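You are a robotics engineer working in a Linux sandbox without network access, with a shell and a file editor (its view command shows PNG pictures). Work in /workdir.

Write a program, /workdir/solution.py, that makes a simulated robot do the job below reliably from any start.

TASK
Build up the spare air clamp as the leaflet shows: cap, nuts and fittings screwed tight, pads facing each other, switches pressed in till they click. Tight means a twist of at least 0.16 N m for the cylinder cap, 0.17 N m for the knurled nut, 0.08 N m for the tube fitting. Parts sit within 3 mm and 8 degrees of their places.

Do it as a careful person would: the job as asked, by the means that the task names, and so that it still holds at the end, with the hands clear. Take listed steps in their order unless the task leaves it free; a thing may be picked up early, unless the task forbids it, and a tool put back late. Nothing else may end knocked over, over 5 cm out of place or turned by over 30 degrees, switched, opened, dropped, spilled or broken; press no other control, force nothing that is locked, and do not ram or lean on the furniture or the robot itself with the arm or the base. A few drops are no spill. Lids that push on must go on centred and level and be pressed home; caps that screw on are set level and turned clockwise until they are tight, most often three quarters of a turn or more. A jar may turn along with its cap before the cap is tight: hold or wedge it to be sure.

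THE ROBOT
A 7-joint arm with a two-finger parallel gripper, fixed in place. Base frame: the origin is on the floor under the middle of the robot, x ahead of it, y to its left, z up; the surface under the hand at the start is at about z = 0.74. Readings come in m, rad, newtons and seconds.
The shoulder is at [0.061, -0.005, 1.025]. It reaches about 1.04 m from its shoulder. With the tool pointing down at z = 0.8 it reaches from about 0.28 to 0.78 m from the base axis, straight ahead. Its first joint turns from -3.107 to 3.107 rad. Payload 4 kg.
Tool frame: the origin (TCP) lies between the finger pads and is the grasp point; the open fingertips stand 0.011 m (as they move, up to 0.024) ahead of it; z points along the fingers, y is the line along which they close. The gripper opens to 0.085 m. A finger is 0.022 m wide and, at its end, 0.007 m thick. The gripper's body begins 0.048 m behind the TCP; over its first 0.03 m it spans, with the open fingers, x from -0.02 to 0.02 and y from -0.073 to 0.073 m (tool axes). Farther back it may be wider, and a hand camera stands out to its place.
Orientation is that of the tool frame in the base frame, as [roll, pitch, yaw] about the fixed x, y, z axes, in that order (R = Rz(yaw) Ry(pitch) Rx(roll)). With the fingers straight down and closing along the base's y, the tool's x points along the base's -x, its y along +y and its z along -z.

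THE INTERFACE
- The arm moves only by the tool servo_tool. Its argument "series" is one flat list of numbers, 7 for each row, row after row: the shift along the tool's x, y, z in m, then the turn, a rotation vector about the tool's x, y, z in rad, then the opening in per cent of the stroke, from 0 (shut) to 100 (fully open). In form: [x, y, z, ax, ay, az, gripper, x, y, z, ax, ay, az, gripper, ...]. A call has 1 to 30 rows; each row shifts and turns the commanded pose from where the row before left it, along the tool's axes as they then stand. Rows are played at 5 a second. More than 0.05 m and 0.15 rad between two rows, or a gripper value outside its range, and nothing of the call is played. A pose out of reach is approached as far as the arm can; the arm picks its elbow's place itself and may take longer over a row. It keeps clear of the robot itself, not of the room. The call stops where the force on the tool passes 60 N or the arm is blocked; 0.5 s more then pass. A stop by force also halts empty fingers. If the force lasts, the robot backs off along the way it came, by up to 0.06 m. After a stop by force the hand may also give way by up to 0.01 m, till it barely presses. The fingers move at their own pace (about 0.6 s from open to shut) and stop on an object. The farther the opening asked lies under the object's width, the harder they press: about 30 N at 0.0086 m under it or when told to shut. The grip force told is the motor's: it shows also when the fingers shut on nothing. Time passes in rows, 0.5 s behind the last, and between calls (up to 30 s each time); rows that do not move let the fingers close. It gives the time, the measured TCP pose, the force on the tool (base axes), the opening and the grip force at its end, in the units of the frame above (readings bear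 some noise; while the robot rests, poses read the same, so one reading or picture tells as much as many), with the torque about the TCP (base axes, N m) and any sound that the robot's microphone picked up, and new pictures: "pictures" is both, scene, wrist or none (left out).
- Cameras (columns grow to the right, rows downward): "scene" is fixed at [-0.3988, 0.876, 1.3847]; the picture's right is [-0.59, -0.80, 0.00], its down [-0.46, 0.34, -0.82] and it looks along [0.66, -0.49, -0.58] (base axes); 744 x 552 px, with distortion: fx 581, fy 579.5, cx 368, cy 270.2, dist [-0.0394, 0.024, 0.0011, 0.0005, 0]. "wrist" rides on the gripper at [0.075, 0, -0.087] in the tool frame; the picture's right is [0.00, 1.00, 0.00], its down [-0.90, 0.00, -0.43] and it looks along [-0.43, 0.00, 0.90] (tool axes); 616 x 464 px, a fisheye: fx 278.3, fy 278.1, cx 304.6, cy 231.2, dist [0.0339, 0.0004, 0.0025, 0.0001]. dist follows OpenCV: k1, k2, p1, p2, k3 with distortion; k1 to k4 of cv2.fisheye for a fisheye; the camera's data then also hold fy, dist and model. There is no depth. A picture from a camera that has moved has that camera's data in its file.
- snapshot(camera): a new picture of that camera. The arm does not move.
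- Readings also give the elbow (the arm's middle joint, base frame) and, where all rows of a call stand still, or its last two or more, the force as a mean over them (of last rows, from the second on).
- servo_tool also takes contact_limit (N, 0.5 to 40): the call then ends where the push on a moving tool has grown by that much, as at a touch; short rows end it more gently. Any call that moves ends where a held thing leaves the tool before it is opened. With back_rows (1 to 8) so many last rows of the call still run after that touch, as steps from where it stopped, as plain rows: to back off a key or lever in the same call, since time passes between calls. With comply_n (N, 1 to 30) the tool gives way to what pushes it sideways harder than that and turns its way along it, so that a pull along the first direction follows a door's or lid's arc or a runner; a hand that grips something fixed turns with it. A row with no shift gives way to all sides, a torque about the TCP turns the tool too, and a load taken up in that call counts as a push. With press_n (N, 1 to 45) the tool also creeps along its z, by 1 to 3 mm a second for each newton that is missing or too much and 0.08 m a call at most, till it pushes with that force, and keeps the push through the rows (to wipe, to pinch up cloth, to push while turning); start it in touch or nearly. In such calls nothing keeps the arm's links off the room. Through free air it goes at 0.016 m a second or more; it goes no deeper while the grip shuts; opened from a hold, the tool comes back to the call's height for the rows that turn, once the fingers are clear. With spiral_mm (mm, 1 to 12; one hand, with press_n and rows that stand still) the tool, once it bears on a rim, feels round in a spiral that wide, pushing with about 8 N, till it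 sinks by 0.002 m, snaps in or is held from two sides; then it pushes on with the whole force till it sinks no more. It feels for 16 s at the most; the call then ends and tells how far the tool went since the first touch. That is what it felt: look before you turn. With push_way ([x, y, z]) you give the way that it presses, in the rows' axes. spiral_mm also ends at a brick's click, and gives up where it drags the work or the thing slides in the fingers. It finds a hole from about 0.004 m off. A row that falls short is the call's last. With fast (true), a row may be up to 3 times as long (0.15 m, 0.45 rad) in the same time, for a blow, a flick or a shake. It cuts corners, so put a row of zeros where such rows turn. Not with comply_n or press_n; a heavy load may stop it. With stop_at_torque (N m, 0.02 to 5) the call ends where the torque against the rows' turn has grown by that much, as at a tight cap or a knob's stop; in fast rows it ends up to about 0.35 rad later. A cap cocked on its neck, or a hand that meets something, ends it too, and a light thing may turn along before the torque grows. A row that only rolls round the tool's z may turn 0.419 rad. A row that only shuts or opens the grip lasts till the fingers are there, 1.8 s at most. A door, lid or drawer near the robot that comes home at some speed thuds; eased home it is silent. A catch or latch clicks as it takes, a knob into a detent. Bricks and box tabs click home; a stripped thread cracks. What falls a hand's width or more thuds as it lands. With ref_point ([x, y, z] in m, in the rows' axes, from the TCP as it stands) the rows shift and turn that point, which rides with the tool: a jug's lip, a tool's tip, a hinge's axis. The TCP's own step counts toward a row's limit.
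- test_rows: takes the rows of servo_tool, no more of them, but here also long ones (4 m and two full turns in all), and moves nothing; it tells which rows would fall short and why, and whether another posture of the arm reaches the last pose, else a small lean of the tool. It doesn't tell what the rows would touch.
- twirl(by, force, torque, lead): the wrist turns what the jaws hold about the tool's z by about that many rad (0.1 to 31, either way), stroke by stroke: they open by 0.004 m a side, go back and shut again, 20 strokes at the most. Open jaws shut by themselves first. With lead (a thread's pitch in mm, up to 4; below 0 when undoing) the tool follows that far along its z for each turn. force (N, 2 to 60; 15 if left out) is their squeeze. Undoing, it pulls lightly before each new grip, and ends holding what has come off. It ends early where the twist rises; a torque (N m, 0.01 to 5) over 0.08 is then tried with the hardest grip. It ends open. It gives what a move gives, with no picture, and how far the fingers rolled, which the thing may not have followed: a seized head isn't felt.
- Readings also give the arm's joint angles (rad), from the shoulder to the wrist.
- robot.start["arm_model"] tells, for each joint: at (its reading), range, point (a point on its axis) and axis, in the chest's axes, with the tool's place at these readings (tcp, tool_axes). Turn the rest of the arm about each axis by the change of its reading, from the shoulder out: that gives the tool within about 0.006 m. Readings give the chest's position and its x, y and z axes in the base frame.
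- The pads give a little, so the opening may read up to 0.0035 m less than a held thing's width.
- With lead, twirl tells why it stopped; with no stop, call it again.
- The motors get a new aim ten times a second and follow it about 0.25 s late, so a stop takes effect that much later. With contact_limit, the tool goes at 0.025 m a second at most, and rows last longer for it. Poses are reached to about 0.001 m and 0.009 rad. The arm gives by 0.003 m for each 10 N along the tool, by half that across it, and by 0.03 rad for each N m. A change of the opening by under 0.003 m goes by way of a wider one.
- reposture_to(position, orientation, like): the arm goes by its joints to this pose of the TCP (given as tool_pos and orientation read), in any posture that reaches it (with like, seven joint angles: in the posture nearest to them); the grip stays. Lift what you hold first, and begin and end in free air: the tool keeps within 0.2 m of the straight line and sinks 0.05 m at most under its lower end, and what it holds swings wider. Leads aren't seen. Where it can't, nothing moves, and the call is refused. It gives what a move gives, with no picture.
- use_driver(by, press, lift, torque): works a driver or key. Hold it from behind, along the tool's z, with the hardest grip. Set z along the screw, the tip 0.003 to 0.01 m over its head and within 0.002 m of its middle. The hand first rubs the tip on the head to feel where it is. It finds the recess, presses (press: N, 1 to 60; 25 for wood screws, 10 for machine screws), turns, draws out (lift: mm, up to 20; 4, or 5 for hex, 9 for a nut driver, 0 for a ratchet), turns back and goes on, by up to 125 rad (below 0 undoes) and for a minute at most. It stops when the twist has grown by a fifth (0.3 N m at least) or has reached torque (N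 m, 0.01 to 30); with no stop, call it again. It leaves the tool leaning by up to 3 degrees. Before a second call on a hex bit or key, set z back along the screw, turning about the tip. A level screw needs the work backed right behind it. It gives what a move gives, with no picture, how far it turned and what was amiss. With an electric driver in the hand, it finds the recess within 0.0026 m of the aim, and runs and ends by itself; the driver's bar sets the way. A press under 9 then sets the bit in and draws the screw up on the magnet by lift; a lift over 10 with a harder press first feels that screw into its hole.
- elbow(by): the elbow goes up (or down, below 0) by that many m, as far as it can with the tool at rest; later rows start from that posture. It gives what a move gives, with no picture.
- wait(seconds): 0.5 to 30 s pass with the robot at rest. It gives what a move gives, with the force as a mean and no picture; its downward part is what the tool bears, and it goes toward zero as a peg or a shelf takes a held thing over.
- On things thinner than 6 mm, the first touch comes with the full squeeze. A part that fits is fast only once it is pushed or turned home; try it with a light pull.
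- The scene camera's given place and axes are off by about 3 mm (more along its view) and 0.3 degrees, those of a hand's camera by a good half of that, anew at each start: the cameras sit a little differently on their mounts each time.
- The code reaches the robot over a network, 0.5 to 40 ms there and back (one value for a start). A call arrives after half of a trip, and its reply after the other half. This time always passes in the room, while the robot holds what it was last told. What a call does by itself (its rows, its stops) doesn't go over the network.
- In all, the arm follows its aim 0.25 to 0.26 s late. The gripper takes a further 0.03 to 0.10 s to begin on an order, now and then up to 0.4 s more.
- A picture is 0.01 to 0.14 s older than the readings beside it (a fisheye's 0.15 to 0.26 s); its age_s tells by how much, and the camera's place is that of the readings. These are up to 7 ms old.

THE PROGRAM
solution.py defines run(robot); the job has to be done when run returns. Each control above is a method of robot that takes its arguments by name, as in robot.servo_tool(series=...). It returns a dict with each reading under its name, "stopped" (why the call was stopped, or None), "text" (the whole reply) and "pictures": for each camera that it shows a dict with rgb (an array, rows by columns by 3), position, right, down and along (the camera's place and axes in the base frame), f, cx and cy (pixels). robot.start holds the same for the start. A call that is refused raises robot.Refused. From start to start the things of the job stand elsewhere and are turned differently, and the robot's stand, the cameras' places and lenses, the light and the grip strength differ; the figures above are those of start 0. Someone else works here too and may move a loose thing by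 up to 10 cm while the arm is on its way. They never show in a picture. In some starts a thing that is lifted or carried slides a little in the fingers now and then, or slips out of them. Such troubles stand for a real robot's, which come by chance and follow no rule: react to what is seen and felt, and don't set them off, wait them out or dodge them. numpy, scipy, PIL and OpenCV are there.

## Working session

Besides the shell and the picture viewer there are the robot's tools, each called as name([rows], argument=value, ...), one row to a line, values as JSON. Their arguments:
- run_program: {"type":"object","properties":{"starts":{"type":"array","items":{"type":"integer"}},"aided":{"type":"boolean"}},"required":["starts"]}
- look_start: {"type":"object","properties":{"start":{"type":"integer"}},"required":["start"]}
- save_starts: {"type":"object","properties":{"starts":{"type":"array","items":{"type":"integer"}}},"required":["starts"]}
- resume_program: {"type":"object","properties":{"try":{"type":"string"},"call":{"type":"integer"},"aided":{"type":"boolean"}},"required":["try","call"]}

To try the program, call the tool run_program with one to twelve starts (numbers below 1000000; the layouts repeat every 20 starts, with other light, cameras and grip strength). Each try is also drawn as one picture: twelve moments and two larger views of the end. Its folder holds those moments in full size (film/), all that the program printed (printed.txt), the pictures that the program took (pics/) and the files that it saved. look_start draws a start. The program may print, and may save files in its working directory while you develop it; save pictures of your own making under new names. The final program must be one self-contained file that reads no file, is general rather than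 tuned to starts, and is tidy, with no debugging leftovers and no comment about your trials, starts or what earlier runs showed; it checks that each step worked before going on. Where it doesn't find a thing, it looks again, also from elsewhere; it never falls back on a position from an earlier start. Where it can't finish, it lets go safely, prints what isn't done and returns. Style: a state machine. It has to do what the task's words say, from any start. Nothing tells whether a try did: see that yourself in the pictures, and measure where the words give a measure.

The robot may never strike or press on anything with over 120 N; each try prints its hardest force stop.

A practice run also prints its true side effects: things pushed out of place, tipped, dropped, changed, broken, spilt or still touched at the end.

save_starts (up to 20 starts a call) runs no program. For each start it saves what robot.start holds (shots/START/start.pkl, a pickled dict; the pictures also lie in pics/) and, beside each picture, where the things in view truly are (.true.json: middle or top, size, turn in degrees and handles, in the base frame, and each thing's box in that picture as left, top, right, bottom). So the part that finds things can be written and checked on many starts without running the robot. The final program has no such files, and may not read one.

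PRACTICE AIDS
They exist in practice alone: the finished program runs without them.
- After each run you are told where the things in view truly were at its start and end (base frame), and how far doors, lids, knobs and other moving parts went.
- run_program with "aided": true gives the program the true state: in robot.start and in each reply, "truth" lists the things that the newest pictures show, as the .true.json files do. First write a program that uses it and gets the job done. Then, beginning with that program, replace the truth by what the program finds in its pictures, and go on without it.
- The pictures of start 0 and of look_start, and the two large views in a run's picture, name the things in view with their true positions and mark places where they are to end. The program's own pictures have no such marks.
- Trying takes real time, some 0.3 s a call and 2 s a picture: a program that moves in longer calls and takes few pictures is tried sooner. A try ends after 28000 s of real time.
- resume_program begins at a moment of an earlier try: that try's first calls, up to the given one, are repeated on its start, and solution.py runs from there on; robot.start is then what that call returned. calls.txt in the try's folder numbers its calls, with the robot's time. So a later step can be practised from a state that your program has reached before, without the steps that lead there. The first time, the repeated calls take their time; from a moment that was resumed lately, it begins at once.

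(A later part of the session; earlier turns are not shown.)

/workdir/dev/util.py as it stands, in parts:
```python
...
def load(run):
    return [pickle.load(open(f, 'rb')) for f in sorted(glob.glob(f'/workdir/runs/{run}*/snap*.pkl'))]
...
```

```bash
cd /workdir; cat dev/core.py; echo ------; cat dev/arm0.py; echo ------; cat dev/m2.py; echo -----; cat dev/m4.py; echo -----; cat dev/util.py; echo ----; cat dev/measure.py
```

```text
import time

import cv2
import numpy as np
from scipy.spatial.transform import Rotation

cv2.setNumThreads(1)
MM = 1e-3
UP = np.array([0.0, 0.0, 1.0])


# ---------------------------------------------------------------- poses

def turn(vector):
    return cv2.Rodrigues(np.asarray(vector, float))[0]


def turn_of(matrix):
    return Rotation.from_matrix(matrix).as_rotvec()


def pose(position=(0, 0, 0), axes=None):
    T = np.eye(4)
    T[:3, 3] = position
    if axes is not None:
        T[:3, :3] = axes
    return T


def flat(x, y, z, yaw=0.0):
    return pose((x, y, z), turn((0, 0, yaw)))


def inverse(T):
    return pose(-T[:3, :3].T @ T[:3, 3], T[:3, :3].T)


def apply(T, points):
    return np.asarray(points, float) @ T[:3, :3].T + T[:3, 3]


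def shifted(T, by):
    return pose(T[:3, 3] + by, T[:3, :3])


def yaw_of(T):
    return np.arctan2(T[1, 0], T[0, 0])


def wrap(angle):
    return (angle + np.pi) % (2 * np.pi) - np.pi


def unit(v):
    return v / (np.linalg.norm(v, axis=-1, keepdims=True) + 1e-12)


# ---------------------------------------------------------------- shapes

class Shape:
    """A rigid thing made of boxes and upright rods, given in mm.

    boxes: (x0, x1, y0, y1, z0, z1, edge radius, colour); rods: (x, y, radius, z0, z1, colour);
    rings (x, y, radius, z, facing) and frames (x0, x1, y0, y1, z, facing) are the rims of holes.
    """

    def __init__(self, boxes=(), rods=(), rings=(), frames=(), step=1.5):
        self.boxes = np.array([b[:6] for b in boxes], float).reshape(-1, 3, 2) * MM
        self.rods = np.array([r[:5] for r in rods], float).reshape(-1, 5) * MM
        self.colours = [solid[-1] for solid in (*boxes, *rods)]
        self.step = step * MM
        curves, self.hulls = [], []
        for box, (*_, bevel, _) in zip(self.boxes, boxes):
            corners = np.stack(np.meshgrid(*box, indexing='ij'), -1).reshape(8, 3)
            self.hulls.append(corners)
            for a, b in [(corners[i], corners[i | bit]) for i in range(8) for bit in (1, 2, 4) if not i & bit]:
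                curves.append(self.line(a, b, outward=np.sign(a - box.mean(1)) * (a == b), bevel=bevel * MM))
        for x, y, radius, z0, z1 in self.rods:
            curves += [self.circle(x, y, radius, z) for z in (z0, z1)]
            self.hulls.append(np.vstack([self.circle(x, y, radius, z, count=20)[:, :3] for z in (z0, z1)]))
        for *size, facing in rings:
            curves.append(self.circle(*np.array(size) * MM, facing))
        for *size, facing in frames:
            x0, x1, y0, y1, z = np.array(size) * MM
            corners = np.array([(x0, y0, z), (x1, y0, z), (x1, y1, z), (x0, y1, z)])
            curves += [self.line(corners[i - 1], corners[i], facing) for i in range(4)]
        self.curves = np.vstack(curves)
        self.corners = np.vstack(self.hulls)
        self.middle = (self.corners.min(0) + self.corners.max(0)) / 2
        self.radius = np.linalg.norm(self.corners - self.middle, axis=1).max()

    def line(self, a, b, facing=0, outward=(0, 0, 0), bevel=0.0):
        """Rows of point, tangent, outward way, edge radius and facing along a straight edge."""
        count = max(1, int(np.linalg.norm(b - a) / self.step + 0.137))
        at = (np.arange(count)[:, None] + 1.0) / (count + 1)
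        return np.hstack([a + at * (b - a), np.tile([*unit(b - a), *outward, bevel, facing], (count, 1))])

    def circle(self, x, y, radius, z, facing=0, count=None):
        count = count or 4 * max(4, int(1.57 * radius / self.step + 0.137))
        angle = np.arange(count) * 2 * np.pi / count
        c, s, o = np.cos(angle), np.sin(angle), np.zeros(count)
        return np.stack([x + radius * c, y + radius * s, z + o, -s, c, o, o, o, o, o, facing + o], 1)

    def outline(self, eye):
        """Points on the edges as seen from eye, their tangents, and how far each can be relied on (0 if hidden)."""
        curves = [self.curves]
        for x, y, radius, z0, z1 in self.rods:
            dx, dy = eye[0] - x, eye[1] - y
            spread = np.arccos(min(1.0, radius / max(np.hypot(dx, dy), 1e-6)))
            for angle in np.arctan2(dy, dx) + np.array([-spread, spread]):
                foot = np.array([x + radius * np.cos(angle), y + radius * np.sin(angle), z0])
                curves.append(self.line(foot, foot + UP * (z1 - z0)))
        points, tangents, outward, bevel, facing = np.hsplit(np.vstack(curves), (3, 6, 9, 10))
        rays = unit(eye - points)
        seen = (facing[:, 0] == 0) | (facing[:, 0] * rays[:, 2] > 0.3)
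        seen &= (np.abs((rays * tangents).sum(1)) < 0.95) & ~self.hides(points, eye)
        crease = ((outward * rays) > 0).sum(1, keepdims=True) == 2
        across = unit(np.cross(tangents, rays))
        bulge = np.where(crease, unit(outward), across * np.sign((across * outward).sum(1, keepdims=True)))
        trust = np.where(crease, 1 / (1 + (bevel / (0.6 * MM)) ** 2), 1)[:, 0] * np.where(facing[:, 0], 2, 1)
        return points + bevel * (bulge - outward), tangents, seen * trust

    def hides(self, points, eye, grow=-0.04 * MM):
        """Which of the points lie behind the shape as seen from eye."""
        way = eye - points + 1e-9
        hidden = np.zeros(len(points), bool)
        for box in self.boxes:
            a, b = (box[:, 0] - grow - points) / way, (box[:, 1] + grow - points) / way
            hidden |= np.maximum(np.minimum(a, b).max(1), 0) < np.minimum(np.maximum(a, b).min(1), 1)
        for x, y, radius, z0, z1 in self.rods:
            off = points[:, :2] - (x, y)
            square = (way[:, :2] ** 2).sum(1)
            mid = -(off * way[:, :2]).sum(1) / square
            half = np.sqrt(np.maximum(mid ** 2 - ((off ** 2).sum(1) - (radius + grow) ** 2) / square, 0))
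            a, b = (z0 - grow - points[:, 2]) / way[:, 2], (z1 + grow - points[:, 2]) / way[:, 2]
            enter = np.maximum(np.maximum(np.minimum(a, b), mid - half), 0)
            hidden |= enter < np.minimum(np.minimum(np.maximum(a, b), mid + half), 1)
        return hidden

    def distance(self, points):
        """How far each point is from the shape (below 0 inside)."""
        gaps = [np.maximum(box[:, 0] - points, points - box[:, 1]) for box in self.boxes]
        gaps += [np.stack([np.hypot(points[:, 0] - x, points[:, 1] - y) - radius,
                           np.maximum(z0 - points[:, 2], points[:, 2] - z1)], 1) for x, y, radius, z0, z1 in self.rods]
        return np.min([np.linalg.norm(np.maximum(g, 0), axis=1) + np.minimum(g.max(1), 0) for g in gaps], 0)


# ---------------------------------------------------------------- pictures

class View:
    """A picture with its camera. mount corrects the camera's given place."""

    def __init__(self, picture, mount=np.eye(4)):
        self.rgb = np.asarray(picture['rgb'], np.float32)
        axes = np.stack([picture['right'], picture['down'], picture['along']], 1)
        self.given = pose(picture['position'], Rotation.from_matrix(axes).as_matrix())
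        self.place = self.given @ mount
        self.focal = np.array([picture['f'], picture.get('fy', picture['f'])])
        self.centre = np.array([picture['cx'], picture['cy']])
        self.dist = np.asarray(picture.get('dist', np.zeros(5)), float)
        self.fisheye = picture.get('model') == 'fisheye'
        self.usable = np.ones(self.rgb.shape[:2], np.uint8)

    @property
    def eye(self):
        return self.place[:3, 3]

    def lens(self, local):
        x, y, z = local[..., 0], local[..., 1], local[..., 2]
        k = self.dist
        if self.fisheye:
            r = np.hypot(x, y) + 1e-12
            t = np.arctan2(r, z)
            t2 = t * t
            scale = t * (1 + t2 * (k[0] + t2 * (k[1] + t2 * (k[2] + t2 * k[3])))) / r
            return np.stack([x * scale, y * scale], -1) * self.focal + self.centre
        z = np.maximum(z, 1e-3)
        x, y = x / z, y / z
        r2 = np.minimum(x * x + y * y, 2.0)
        scale = 1 + r2 * (k[0] + r2 * (k[1] + r2 * k[4]))
        return np.stack([x * scale + 2 * k[2] * x * y + k[3] * (r2 + 2 * x * x),
                         y * scale + 2 * k[3] * x * y + k[2] * (r2 + 2 * y * y)], -1) * self.focal + self.centre

    def project(self, points):
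        return self.lens((points - self.eye) @ self.place[:3, :3])

    def sample(self, image, pixels):
        pixels = pixels.astype(np.float32)
        return cv2.remap(image, pixels[..., 0], pixels[..., 1], cv2.INTER_LINEAR)

    def shows(self, pixels):
        return self.sample(self.usable, pixels[None])[0] > 0

    def edges(self, pixels, normals, reach):
        """For each pixel, how far along its normal the nearest clear edge lies, and that edge's strength."""
        steps = np.arange(-np.ceil(reach * 2) - 3, np.ceil(reach * 2) + 4) / 2
        line = pixels[:, None] + steps[None, :, None] * normals[:, None]
        side = normals[:, None, ::-1] * (1, -1)
        profile = sum(self.sample(self.rgb, line + k * side) for k in (-0.9, 0, 0.9)) / 3
        profile = (profile[:, :-2] + 2 * profile[:, 1:-1] + profile[:, 2:]) / 4
        slope = np.linalg.norm(profile[:, 2:] - profile[:, :-2], axis=2)
        before, here, after = slope[:, :-2], slope[:, 1:-1], slope[:, 2:]
        peak = (here >= before) & (here > after)
        best = np.argmax(peak * np.sqrt(here) * np.exp(-0.5 * (steps[3:-3] / (0.7 * reach)) ** 2), 1)
        before, here, after, peak = (a[np.arange(len(best)), best] for a in (before, here, after, peak))
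        fine = 0.25 * (before - after) / np.minimum(before - 2 * here + after, -1e-6)
        return steps[3:-3][best] + np.clip(fine, -0.25, 0.25), here * peak


def match_edges(view, shape, T, reach, cover=()):
    """Pairs the shape's visible edges with those in the picture; cover lists (shape, pose) of things in the way."""
    points, tangents, trust = shape.outline(apply(inverse(T), view.eye))
    index = np.flatnonzero(trust)
    world = apply(T, points[index])
    pixels = view.project(world)
    keep = view.shows(pixels) if len(index) else np.zeros(0, bool)
    for other, place in cover:
        back = inverse(place)
        keep &= ~other.hides(apply(back, world), apply(back, view.eye), 0.5 * MM)
    index, world, pixels = index[keep], world[keep], pixels[keep]
    if len(index) == 0:
        return None
    along = unit(view.project(world + 1e-4 * tangents[index] @ T[:3, :3].T) - pixels)
    normals = along[:, ::-1] * (1, -1)
    offset, strength = view.edges(pixels, normals, reach)
    weight = np.clip((strength - 3) / 12, 0, 1) * trust[index]
    return dict(index=index, points=points[index], normals=normals, goal=(pixels * normals).sum(1) + offset,
                offset=offset, weight=weight)


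def adjust(views, shape, model, start, spread, reaches, cover=()):
    """Fits the numbers q of model(q) -> (pose of the shape, camera correction) to the edges in the views.

    spread tells how far each number is expected from 0. Returns q and the share of the edges that were found.
    """
    q = np.array(start, float)
    spread = np.asarray(spread, float)
    nudge = 1e-5 * np.eye(len(q))
    for reach in reaches:
        T, mount = model(q)
        if mount is not None:
            for view in views:
                view.place = view.given @ mount
        pairs = [(view, match_edges(view, shape, T, reach, cover)) for view in views]
        pairs = [(view, m) for view, m in pairs if m]
        if not pairs:
            return q, 0.0

        def misses(numbers):
            T, mount = model(numbers)
            found = []
            for view, m in pairs:
                camera = view.place if mount is None else view.given @ mount
                found.append(m['goal'] - (view.lens(apply(inverse(camera) @ T, m['points'])) * m['normals']).sum(1))
            return np.concatenate(found)

        miss = misses(q)
        slopes = np.stack([(miss - misses(q + d)) / 1e-5 for d in nudge], 1)
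        weight = np.concatenate([m['weight'] for _, m in pairs])
        change = np.zeros(len(q))
        for _ in range(4):
            w = weight / (1 + ((miss - slopes @ change) / (0.3 * reach)) ** 2) ** 2
            change = np.linalg.solve(slopes.T * w @ slopes + np.diag(spread ** -2.0), slopes.T @ (w * miss) - q / spread ** 2)
        q += change
    return q, float(np.mean((np.abs(miss - slopes @ change) < 0.7) * np.minimum(1, 2 * weight)))
------
import pickle
CAM_P = np.array([0.075, 0, -0.087])
def down(heading, lean=0.0):
    return turn((0, 0, heading)) @ turn((0, -lean, 0)) @ np.diag([-1.0, 1.0, -1.0])
def tip(w):
    return np.interp(w, [0, 0.026, 0.04, 0.051, 0.07, 0.085], [0.0239, 0.0237, 0.0225, 0.0208, 0.0163, 0.0109])
class Arm:
    def __init__(s, robot):
        s.robot = robot; s.r = robot.start; s.aim = s.tool; s.g = min(100, s.r['opening'] / 0.00085); s.n = 0
    @property
    def tool(s): return pose(s.r['tool_pos'], Rotation.from_euler('xyz', s.r['orientation']).as_matrix())
    def rows(s, A, B, step=0.045, rot=0.14):
        w = turn_of(A[:3, :3].T @ B[:3, :3]); d = B[:3, 3] - A[:3, 3]
        if np.hypot(*w[:2]) < 1e-4 and np.linalg.norm(d) < 1e-6: rot = 0.4
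        n = max(1, int(np.ceil(max(np.linalg.norm(d) / step, np.linalg.norm(w) / rot) - 1e-6)))
        return [[*((A[:3, :3] @ turn(w * i / n)).T @ d / n), *(w / n), s.g] for i in range(n)]
    def play(s, rows, **k):
        while rows:
            s.r = s.robot.servo_tool(series=[float(x) for r in rows[:30] for x in r], **k); rows = rows[30:]
            if s.r['stopped']: break
    def show(s, tag):
        r = s.r
        print(f"{tag:10s} t{r['t']:.0f} p", (s.tool[:3, 3] * 1000).round(1), 'e', ((s.tool[:3, 3] - s.aim[:3, 3]) * 1000).round(1), (turn_of(s.tool[:3, :3] @ s.aim[:3, :3].T) * 1000).round(), 'F', r['ft_force'], r['ft_torque'], 'o', r['opening'], r['finger_force'], (r['stopped'] or '')[:200], r.get('sound', ''))
    def go(s, *Ts, g=None, step=0.045, rest=0, tag='go', **k):
        if g is not None: s.g = g
        rows = []; A = s.aim
        for B in Ts: rows += s.rows(A, B, step); last = A; A = B
        s.play(rows + [[0] * 6 + [s.g]] * rest, **k)
        s.aim = A
        if s.r['stopped'] or 'press_n' in k:
            d = unit(A[:3, 3] - last[:3, 3]); s.aim = pose(last[:3, 3] + d * ((s.tool[:3, 3] - last[:3, 3]) @ d), A[:3, :3])
        s.show(tag)
    def grip(s, g, tag='grip'):
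        s.g = g; s.play([[0] * 6 + [g]]); s.show(tag)
    def snap(s, cam='wrist', tag=''):
        s.r = s.robot.wait(seconds=0.5)
        r = s.robot.snapshot(camera=cam)
        d = dict(r['pictures'][cam]); d['tool'] = s.tool; d['truth'] = r.get('truth'); d['tag'] = tag; d['opening'] = s.r['opening']; d['joints'] = s.r['joint angles']
        pickle.dump(d, open(f'snap{s.n:03d}.pkl', 'wb')); s.n += 1
        return d
------
from measure import *
import pickle
def fixture(d):
    return Shape(boxes=[(d['px0'], d['px1'], -d['py'], d['py'], 0, 8, d['b0'], 'grey'), (-d['bx'], d['bx'], -d['by'], d['by'], 8, 48, d['b1'], 'grey'),
                        (d['fx'], -d['bx'], -d['fy'], d['fy'], 8, 30, d['b2'], 'grey'), (d['bx'], d['rx'], -d['ry'], d['ry'], 8, 40, d['b3'], 'grey')],
                 rods=[(0, 0, d['bossr'], 48, 56, 'grey')] + [(0, s * d['sy'], d['sr'], 48, 70, 'grey') for s in (-1, 1)] + [(0, s * d['dy'], d['dr'], 48, 58, 'grey') for s in (-1, 1)],
                 rings=[(0, 0, d['bore'], 56, 1)] + [(d['portx'], s * d['porty'], d['portr'], 30, 1) for s in (-1, 1)],
                 frames=[(d['kx'] - d['kdx'], d['kx'] + d['kdx'], s * d['ky'] - d['kdy'], s * d['ky'] + d['kdy'], 40, 1) for s in (-1, 1)], step=2)
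D = dict(px0=-81, px1=54.5, py=104.1, bx=30, by=91.2, fx=-75.5, fy=51, rx=48, ry=34, bossr=19.1, sy=78, sr=2.8, dy=56, dr=2.4, bore=16, portx=-62.3, porty=32, portr=5, kx=39, kdx=3.9, ky=19, kdy=5, b0=1,b1=1,b2=1,b3=1)
if __name__=='__main__':
  for run in ('006','004'):
    V = [View(s) for s in load(run)[:12]]
    d, T, M = bundle(V, fixture, D, flat(0.5298, 0.2876, 0.74, 0), np.eye(4))
    pickle.dump((d, T, M), open(f'fix{run}.pkl', 'wb'))
    bundle(V, fixture, d, T, M, pervw=0.5, reaches=(1.5, 1.5, 1.2, 1.2, 1.2))
-----
from measure import *
import pickle
_,_,M=pickle.load(open('fix006.pkl','rb'))
S=load('004'); S6=load('006')
def jaw(d):
    return Shape(boxes=[(-28,28,-20,20,0,d['h'],0.5,'grey'),(d['x0'],d['x3'],-d['w'],d['w'],d['h'],d['z0'],0.4,'grey'),(d['x2'],d['x3'],-d['w'],d['w'],d['z0'],54,0.4,'grey')]
      +[(d['x0'],d['x2'],*sorted((s*d['w'],s*d['wi'])),d['z0'],54,0.3,'grey') for s in (1,-1)]+[(d['x0'],d['x1'],*sorted((s*d['wi'],s*d['wl'])),d['z0'],54,0.3,'grey') for s in (1,-1)],
      rings=[(d['hx'],0,d['hr'],d['h'],1),(d['dx'],0,d['dr'],d['h'],1)],step=1)
def pad(d):
    return Shape(boxes=[(d['x2'],6,-20,20,0,38,0.3,'brass'),(d['x1'],d['x2'],-d['n'],d['n'],0,d['h'],0.1,'brass'),(d['x0'],d['x1'],-d['w'],d['w'],0,d['h'],0.2,'brass')],step=1)
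def piston(d): return Shape(rods=[(0,0,d['r'],0,d['h'],'brass'),(0,0,d['rr'],d['h'],d['t'],'grey')],step=1)
def disc(d): return Shape(rods=[(0,0,d['r'],0,d['h'],'brass')],rings=[(0,0,d['hr'],d['h'],1)],step=1)
def fitting(d): return Shape(rods=[(0,0,4.5,0,d['z0'],'brass'),(0,0,d['r'],d['z0'],d['z1'],'grey'),(0,0,d['br'],d['z1'],30,'blue')],rings=[(0,0,d['hr'],30,1)],step=1)
def switch(d): return Shape(boxes=[(-d['a'],d['a'],-d['b'],d['b'],10,d['h'],0.2,'black'),(-d['c'],d['c'],-d['e'],d['e'],d['h'],36,0,'red')],step=1)
ims=[]
import io,contextlib
for name,vs,f,D,c,yaw,half in (
 ('jaw',S[16:20]+S6[12:15],jaw,dict(h=7,x0=-28,x1=-25,x2=-20,x3=-16,w=13,wi=8.7,wl=4.7,z0=16,hx=16,hr=3.3,dx=-6,dr=2.8),[0.552,0.461,0.767],-115,0.04),
 ('pad',S[20:24],pad,dict(x0=-6,x1=-2.5,x2=1,n=4,w=8,h=32),[0.468, 0.084, 0.759],88,0.03),
 ('piston',S[12:14],piston,dict(r=15.5,h=12,rr=6,t=49),[0.499, 0.544, 0.765],0,0.032),
 ('cap',S[24:26],disc,dict(r=23,h=14,hr=6.6),[0.518, 0.138, 0.747],0,0.03),
 ('nut',S[26:28],disc,dict(r=12,h=14,hr=3.3),[0.523, 0.011, 0.747],0,0.018),
 ('fitting',S[28:30],fitting,dict(r=8.5,z0=7,z1=24,br=7,hr=3),[0.627, 0.085, 0.755],0,0.02),
 ('switch',S[30:34],switch,dict(a=4.5,b=3.5,h=35,c=3,e=2.5),[0.37, 0.197, 0.759],-90,0.025)):
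    V=[View(s) for s in vs]; print(name)
    o=io.StringIO()
    with contextlib.redirect_stdout(o): d,T,_=bundle(V,f,D,flat(c[0],c[1],0.74,np.radians(yaw)),M,free_mount=False,pervw=0.15,dof=(1,1,0,name in('jaw','pad','switch')),reaches=(4,3,3,2,2,1.5,1.5,1.2,1.2))
    print('\n'.join(o.getvalue().split('\n')[:2]))
    for v in V[:3 if name in('jaw','pad') else 1]: ims.append(draw(v,[(f(d),T)],c,half,400))
ims.append(draw(View(S[14],M),[(disc(dict(r=9,h=15,hr=7)),flat(0.413,0.204,0.74))],[0.413,0.204,0.747],0.018,400))
tile(ims,4,'a')
-----
import cv2, numpy as np, pickle, glob
def load(run):
    return [pickle.load(open(f, 'rb')) for f in sorted(glob.glob(f'/workdir/runs/{run}*/snap*.pkl'))]
def proj(p, X):
    X = np.atleast_2d(X) - p['position']
    x, y, z = X @ p['right'], X @ p['down'], X @ p['along']
    r = np.hypot(x, y) + 1e-12; t = np.arctan2(r, z); k = p['dist']
    d = t * (1 + k[0]*t**2 + k[1]*t**4 + k[2]*t**6 + k[3]*t**8)
    return np.stack([p['cx'] + p['f'] * d * x / r, p['cy'] + p['fy'] * d * y / r], -1)
def virt(p, c, half, n=500, up=(0, 0, 1)):
    """pinhole re-rendering centred on c; half = half width in m at c"""
    c = np.array(c, float); z = c - p['position']; z /= np.linalg.norm(z)
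    x = -p['right'] + z * (p['right'] @ z); x /= np.linalg.norm(x); y = np.cross(z, x)
    half = np.broadcast_to(half, 2); m = int(n * half[1] / half[0])
    u, v = np.meshgrid(np.linspace(-half[0], half[0], n), np.linspace(-half[1], half[1], m))
    uv = proj(p, (c + u[..., None] * x + v[..., None] * y).reshape(-1, 3)).astype(np.float32).reshape(m, n, 2)
    return cv2.remap(p['rgb'][..., ::-1].copy(), uv[..., 0], uv[..., 1], cv2.INTER_CUBIC)
def tile(ims, cols, name):
    h = max(i.shape[0] for i in ims); w = max(i.shape[1] for i in ims)
    ims = [cv2.copyMakeBorder(i, 0, h - i.shape[0], 0, w - i.shape[1], cv2.BORDER_CONSTANT) for i in ims]
    while len(ims) % cols: ims.append(np.zeros_like(ims[0]))
    cv2.imwrite(f'/workdir/v/{name}.png', np.vstack([np.hstack(ims[i:i + cols]) for i in range(0, len(ims), cols)]))
def vray(p, c, half, n, uv):
    c = np.array(c, float); z = c - p['position']; z /= np.linalg.norm(z)
    x = -p['right'] + z * (p['right'] @ z); x /= np.linalg.norm(x); y = np.cross(z, x)
    half = np.broadcast_to(half, 2); m = int(n * half[1] / half[0])
    q = c + x * half[0] * (2 * uv[0] / (n - 1) - 1) + y * half[1] * (2 * uv[1] / (m - 1) - 1)
    d = q - p['position']; return p['position'], d / np.linalg.norm(d)
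def tri(rays):
    A = sum(np.eye(3) - np.outer(d, d) for o, d in rays); b = sum((np.eye(3) - np.outer(d, d)) @ o for o, d in rays)
    X = np.linalg.solve(A, b)
    return X, max(np.linalg.norm(np.cross(X - o, d)) for o, d in rays)
----
from core import *
from util import load, tile
import sys
np.set_printoptions(precision=2, suppress=True, linewidth=200)
def fixture(d):
    return Shape(boxes=[(d['px0'], d['px1'], -d['py'], d['py'], 0, d['pz'], 'grey'), (-d['bx'], d['bx'], -d['by'], d['by'], d['pz'], d['bz'], 'grey'),
                        (d['fx'], -d['bx'], -d['fy'], d['fy'], d['pz'], d['fz'], 'grey'), (d['bx'], d['rx'], -d['ry'], d['ry'], d['rz0'], d['rz'], 'grey')],
                 rods=[(0, 0, d['bossr'], d['bz'], d['bossz'], 'grey')] + [(0, s * d['sy'], d['sr'], d['bz'], d['sz'], 'grey') for s in (-1, 1)] + [(0, s * d['dy'], d['dr'], d['bz'], d['dz'], 'grey') for s in (-1, 1)],
                 rings=[(0, 0, d['bore'], d['bossz'], 1)] + [(d['portx'], s * d['porty'], d['portr'], d['fz'], 1) for s in (-1, 1)],
                 frames=[(d['kx'] - d['kdx'], d['kx'] + d['kdx'], s * d['ky'] - d['kdy'], s * d['ky'] + d['kdy'], d['rz'], 1) for s in (-1, 1)], step=2)
D = dict(px0=-84, px1=56, py=105, pz=6, bx=29.5, by=92.5, bz=47, fx=-76, fy=51.5, fz=30, rx=48, ry=34, rz0=6, rz=39.5, bossr=19, bossz=54, sy=79, sr=3, sz=69, dy=56, dr=2.5, dz=60, bore=16, portx=-63, porty=32.3, portr=5, kx=39, kdx=4.3, ky=19, kdy=5.3)
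def bundle(views, build, D, T0, mount0, free_mount=True, reaches=(5, 4, 3, 2, 2, 1.5, 1.2, 1.2, 1.2), fixed=(), pervw=0, dof=(1, 1, 0, 1)):
    keys = [k for k in D if k not in fixed]
    q = np.zeros(10 + len(keys) + 6 * len(views))
    spread = np.r_[np.array(dof) * 0.05 + 1e-9, [0.002 if free_mount else 1e-9] * 3, [0.003 if free_mount else 1e-9] * 3, [0.003] * len(keys), np.tile([pervw * 1e-3 + 1e-9] * 3 + [pervw * 1e-3 + 1e-9] * 3, len(views))]
    def model(q):
        d = dict(D); d.update({k: D[k] + q[10 + i] * 1000 for i, k in enumerate(keys)})
        T = pose(T0[:3, 3] + q[:3], turn((0, 0, q[3])) @ T0[:3, :3])
        e = q[10 + len(keys):].reshape(-1, 6)
        return d, T, [v.given @ mount0 @ pose(q[4:7] + x[:3], turn(q[7:10] + x[3:])) for v, x in zip(views, e)]
    for it, reach in enumerate(reaches):
        d, T, cams = model(q); sh = build(d)
        for v, c in zip(views, cams): v.place = c
        ms = [match_edges(v, sh, T, reach) for v in views]
        eyes = [apply(inverse(T), v.eye) for v in views]
        cache = {}
        def miss(q):
            d, T, cams = model(q); key = tuple(d.values())
            if key not in cache:
                s2 = build(d); s2.hides = lambda p, e: np.zeros(len(p), bool)
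                cache[key] = [s2.outline(e)[0] for e in eyes]
            if len(cache[key][0]) != len(next(iter(cache.values()))[0]): return r
            return np.concatenate([m['goal'] - (v.lens(apply(inverse(c) @ T, P[m['index']])) * m['normals']).sum(1) for v, c, m, P in zip(views, cams, ms, cache[key])])
        r = miss(q); J = np.stack([(r - miss(q + 1e-7 * e)) / 1e-7 if s > 1e-8 else 0 * r for e, s in zip(np.eye(len(q)), spread)], 1)
        w0 = np.concatenate([m['weight'] for m in ms]); ch = 0 * q
        sp = spread.copy()
        if it < 2: sp[10:] = 1e-9
        for _ in range(5):
            w = w0 / (1 + ((r - J @ ch) / (0.3 * reach)) ** 2) ** 2
            ch = np.linalg.solve(J.T * w @ J + np.diag(sp ** -2.), J.T @ (w * r) - q / sp ** 2)
        q += ch
    d, T, cams = model(q)
    res = r - J @ ch
    print('median |res|', np.median(abs(res[w0 > .5])).round(3), 'inl', np.mean(abs(res[w0 > .5]) < .5).round(2), 'pos', T[:3, 3] * 1000, 'yaw', np.degrees(yaw_of(T)).round(2), 'mount', q[4:7] * 1000, q[7:10] * 1000)
    print({k: round(float(v), 2) for k, v in d.items()})
    if pervw: print(q[10 + len(keys):].reshape(-1, 6) * 1000)
    return d, T, mount0 @ pose(q[4:7], turn(q[7:10]))
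def draw(view, items, c, half, n=500):
    c = np.array(c, float); z = unit(c - view.eye); x = unit(-view.place[:3, 0] + z * (view.place[:3, 0] @ z)); y = np.cross(z, x)
    half = np.broadcast_to(half, 2); m = int(n * half[1] / half[0])
    u, v = np.meshgrid(np.linspace(-half[0], half[0], n), np.linspace(-half[1], half[1], m))
    uv = view.project(c + u[..., None] * x + v[..., None] * y).astype(np.float32)
    im = np.clip(cv2.remap(view.rgb[..., ::-1].copy(), uv[..., 0], uv[..., 1], cv2.INTER_CUBIC), 0, 255).astype(np.uint8)
    for sh, T in items:
        P, _, seen = sh.outline(apply(inverse(T), view.eye)); W = apply(T, P[seen > 0]) - view.eye
        W = W * (np.linalg.norm(c - view.eye) / (W @ z))[:, None]
        for a, b in zip((W @ x / half[0] + 1) / 2 * (n - 1), (W @ y / half[1] + 1) / 2 * (m - 1)):
            cv2.circle(im, (int(a * 8), int(b * 8)), 8, (0, 0, 255), -1, cv2.LINE_AA, 3)
    return im
if __name__ == '__main__':
    S = load('004')
    V = [View(s) for s in S[:12]]
    d, T, M = bundle(V, fixture, D, flat(0.5293, 0.2883, 0.74, 0), np.eye(4))
    import pickle; pickle.dump((d, T, M), open('fix19.pkl', 'wb'))
    tile([draw(V[i], [(fixture(d), T)], T[:3, 3] + [-0.01, 0, 0.03], (0.12, 0.08), 800) for i in (3, 5)], 2, 'a')
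    bundle(V, fixture, d, T, M, pervw=0.5, reaches=(1.5, 1.5, 1.2, 1.2, 1.2))
```

View /workdir/start0/pics/000_scene.png

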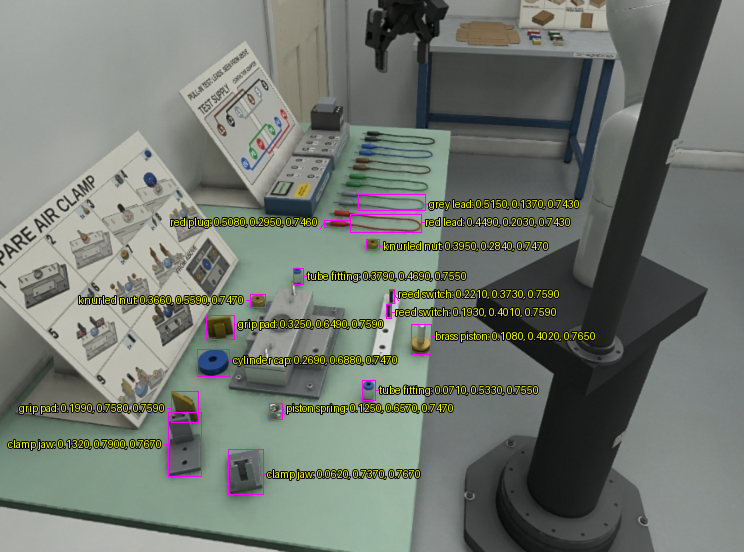

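View /workdir/start0/pics/000_wrist.png

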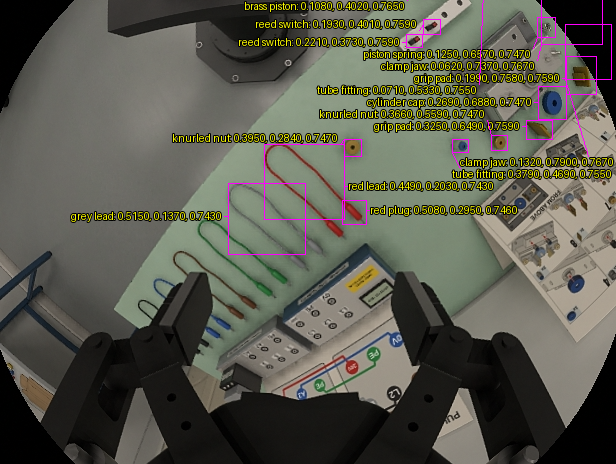

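```bash
cd /workdir; ls v | head -50; cat shots/0/pics/*scene*.true.json | head -c 2500; echo; python3 - <<'E'
import pickle,json,glob
s=pickle.load(open('shots/0/start.pkl','rb'))
print(s.keys()); print(s['arm_model'])
E
```

```text
a.png
b.png
leaf0.png
leaf1.png
leaf2.png
scenes0.png
scenes1.png
scenes2.png
scenes3.png
{"time_s": 0.0, "things": [{"name": "brass piston", "centre": [0.108, 0.402, 0.765], "size": [0.031, 0.031, 0.05], "yaw": 49.0, "tilt": 0, "foot_top_z": [0.74, 0.79], "box": [411, 324, 431, 354]}, {"name": "piston spring", "centre": [0.125, 0.657, 0.747], "size": [0.018, 0.018, 0.015], "yaw": -126.0, "tilt": 0, "foot_top_z": [0.74, 0.755], "box": [269, 403, 282, 419]}, {"name": "clamp jaw", "centre": [0.062, 0.737, 0.767], "size": [0.056, 0.04, 0.054], "yaw": -23.0, "tilt": 0, "foot_top_z": [0.74, 0.794], "box": [228, 449, 263, 494]}, {"name": "grip pad", "centre": [0.199, 0.758, 0.759], "size": [0.012, 0.04, 0.038], "yaw": -67.0, "tilt": 0, "foot_top_z": [0.74, 0.778], "box": [171, 391, 198, 422]}, {"name": "clamp jaw", "centre": [0.132, 0.79, 0.767], "size": [0.056, 0.04, 0.054], "yaw": 158.0, "tilt": 0, "foot_top_z": [0.74, 0.794], "box": [168, 412, 201, 476]}, {"name": "grip pad", "centre": [0.325, 0.649, 0.759], "size": [0.012, 0.04, 0.038], "yaw": 155.0, "tilt": 0, "foot_top_z": [0.74, 0.778], "box": [206, 315, 234, 339]}, {"name": "cylinder cap", "centre": [0.269, 0.688, 0.747], "size": [0.046, 0.046, 0.014], "yaw": 157.0, "tilt": 0, "foot_top_z": [0.74, 0.754], "box": [197, 349, 229, 376]}, {"name": "knurled nut", "centre": [0.366, 0.559, 0.747], "size": [0.024, 0.024, 0.014], "yaw": -101.0, "tilt": 0, "foot_top_z": [0.74, 0.754], "box": [250, 294, 265, 307]}, {"name": "tube fitting", "centre": [0.379, 0.469, 0.755], "size": [0.017, 0.017, 0.03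], "yaw": -9.0, "tilt": 0, "foot_top_z": [0.74, 0.77], "box": [293, 268, 303, 284]}, {"name": "reed switch", "centre": [0.193, 0.401, 0.759], "size": [0.009, 0.007, 0.033], "yaw": -45.0, "tilt": 0, "foot_top_z": [0.743, 0.776], "box": [386, 304, 391, 318]}, {"name": "knurled nut", "centre": [0.395, 0.284, 0.747], "size": [0.024, 0.024, 0.014], "yaw": 42.0, "tilt": 0, "foot_top_z": [0.74, 0.754], "box": [366, 239, 379, 249]}, {"name": "tube fitting", "centre": [0.071, 0.533, 0.755], "size": [0.017, 0.017, 0.03], "yaw": -111.0, "tilt": 0, "foot_top_z": [0.74, 0.77], "box": [362, 380, 375, 400]}, {"name": "reed switch", "centre": [0.221, 0.373, 0.759], "size": [0.009, 0.007, 0.033], "yaw": -45.0, "tilt": 0, "foot_top_z": [0.743, 0.776], "box": [389, 289, 394, 303]}, {"name": "red lead", "centre": [0.449, 0.203, 0.743], "corners": [[0.392, 0.17, 0.742], [0.419, 0.147, 0.742], [0.52, 0.245, 0.746], [0.489, 0.276, 0.746]], "top_z": 0.746, "box": [350, 214, 421, 232]}, {"name": "red plug", "centre": [0.508, 0.295, 0
dict_keys(['stopped', 'text', 't', 'tool_pos', 'orientation', 'ft_force', 'ft_torque', 'opening', 'finger_force', 'joint angles', 'elbow', 'chest position', 'chest axes', 'pictures', 'arm_model'])
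{'at': [0.11816, 0.27157, -0.56077, 1.4193, 0.14364, 1.49138, 2.46772], 'range': [[-3.05433, 3.05433], [-2.19911, 2.19911], [-3.05433, 3.05433], [0.03491, 2.53073], [-3.05433, 3.05433], [-2.04204, 2.04204], [-3.05433, 3.05433]], 'point': [[0.06, 0.0, -0.1284], [0.0606, -0.0053, 0.0], [0.1174, -0.005, 0.2027], [0.1696, 0.0066, 0.4063], [0.328, 0.1412, 0.3907], [0.4105, 0.2073, 0.3823], [0.4104, 0.2074, 0.2148]], 'axis': [[0.0, 0.0, 1.0], [-0.118, 0.993, 0.0], [-0.2663, -0.0316, -0.9634], [-0.6087, 0.7805, 0.1426], [-0.779, -0.622, 0.0792], [-0.6239, 0.7815, -0.0001], [-0.0001, 0.0, 1.0]], 'slides': [False, False, False, False, False, False, False], 'tcp': [0.4104, 0.2074, 0.0728], 'tool_axes': [[-1.0, 0.0, -0.0001], [0.0, 1.0, 0.0], [0.0001, 0.0, -1.0]]}
```

```bash
cd /workdir; cat dev/e5.py; cat runs/007_start19/printed.txt | head -60; ls runs/004_start19 | head -60
```

```text
def run(robot):
    np.set_printoptions(precision=2, suppress=True, linewidth=200)
    a = Arm(robot)
    print(a.r['text'])
    def view(c, h, lean, d, tag, zmin=0.84):
        R = down(h, lean); p = np.array(c) - R @ np.array([-0.25, 0, 0.968]) * d - R @ CAM_P; p[2] = max(p[2], zmin)
        a.go(pose((*a.aim[:2, 3], max(0.88, a.aim[2, 3])), a.aim[:3, :3]), pose((*p[:2], max(0.88, p[2])), R), pose(p, R), tag=tag)
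    view([0.552, 0.461, 0.767], -2.0, 0.5, 0.12, 'jaw', 0.825)
    print(a.r['text'])
taken
jaw        t87 p [530.5 473.2 880.9] e [-10.9  35.4  55.9] [    6.    -7. -1623.] F [-0.2, 0.6, -0.6] [0.01, 0.0, -0.03] o 0.0855 0.1  
t: 87.4
tool_pos: [0.5305, 0.4732, 0.8809]
orientation: [-3.138, 0.492, -0.48]
ft_force: [-0.2, 0.6, -0.6]
ft_torque: [0.01, 0.0, -0.03]
opening: 0.0855
finger_force: 0.1
joint angles: [0.606, 1.365, 0.466, 0.058, -0.922, 1.941, -1.182]
elbow: [0.4026, 0.2331, 1.1086]
out of reach, approached as far as the arm can: row 3 (row 3: joint 4 at its end (1 is at the shoulder); short by 0.001 m and 0.052 rad)
joints allow a turn about the tool's z of: [1.92, -4.189]
chest position: [0.0, -0.0, 1.0249]
chest axes: [[1.0, 0.0, 0.0], [0.0, 1.0, 0.0], [0.0, 0.0, 1.0]]
calls.txt
film
film.png
pics
printed.txt
snap000.pkl
snap001.pkl
snap002.pkl
snap003.pkl
snap004.pkl
snap005.pkl
snap006.pkl
snap007.pkl
snap008.pkl
snap009.pkl
snap010.pkl
snap011.pkl
snap012.pkl
snap013.pkl
snap014.pkl
snap015.pkl
snap016.pkl
snap017.pkl
snap018.pkl
snap019.pkl
snap020.pkl
snap021.pkl
snap022.pkl
snap023.pkl
snap024.pkl
snap025.pkl
snap026.pkl
snap027.pkl
snap028.pkl
snap029.pkl
snap030.pkl
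snap031.pkl
snap032.pkl
snap033.pkl
solution.py
```

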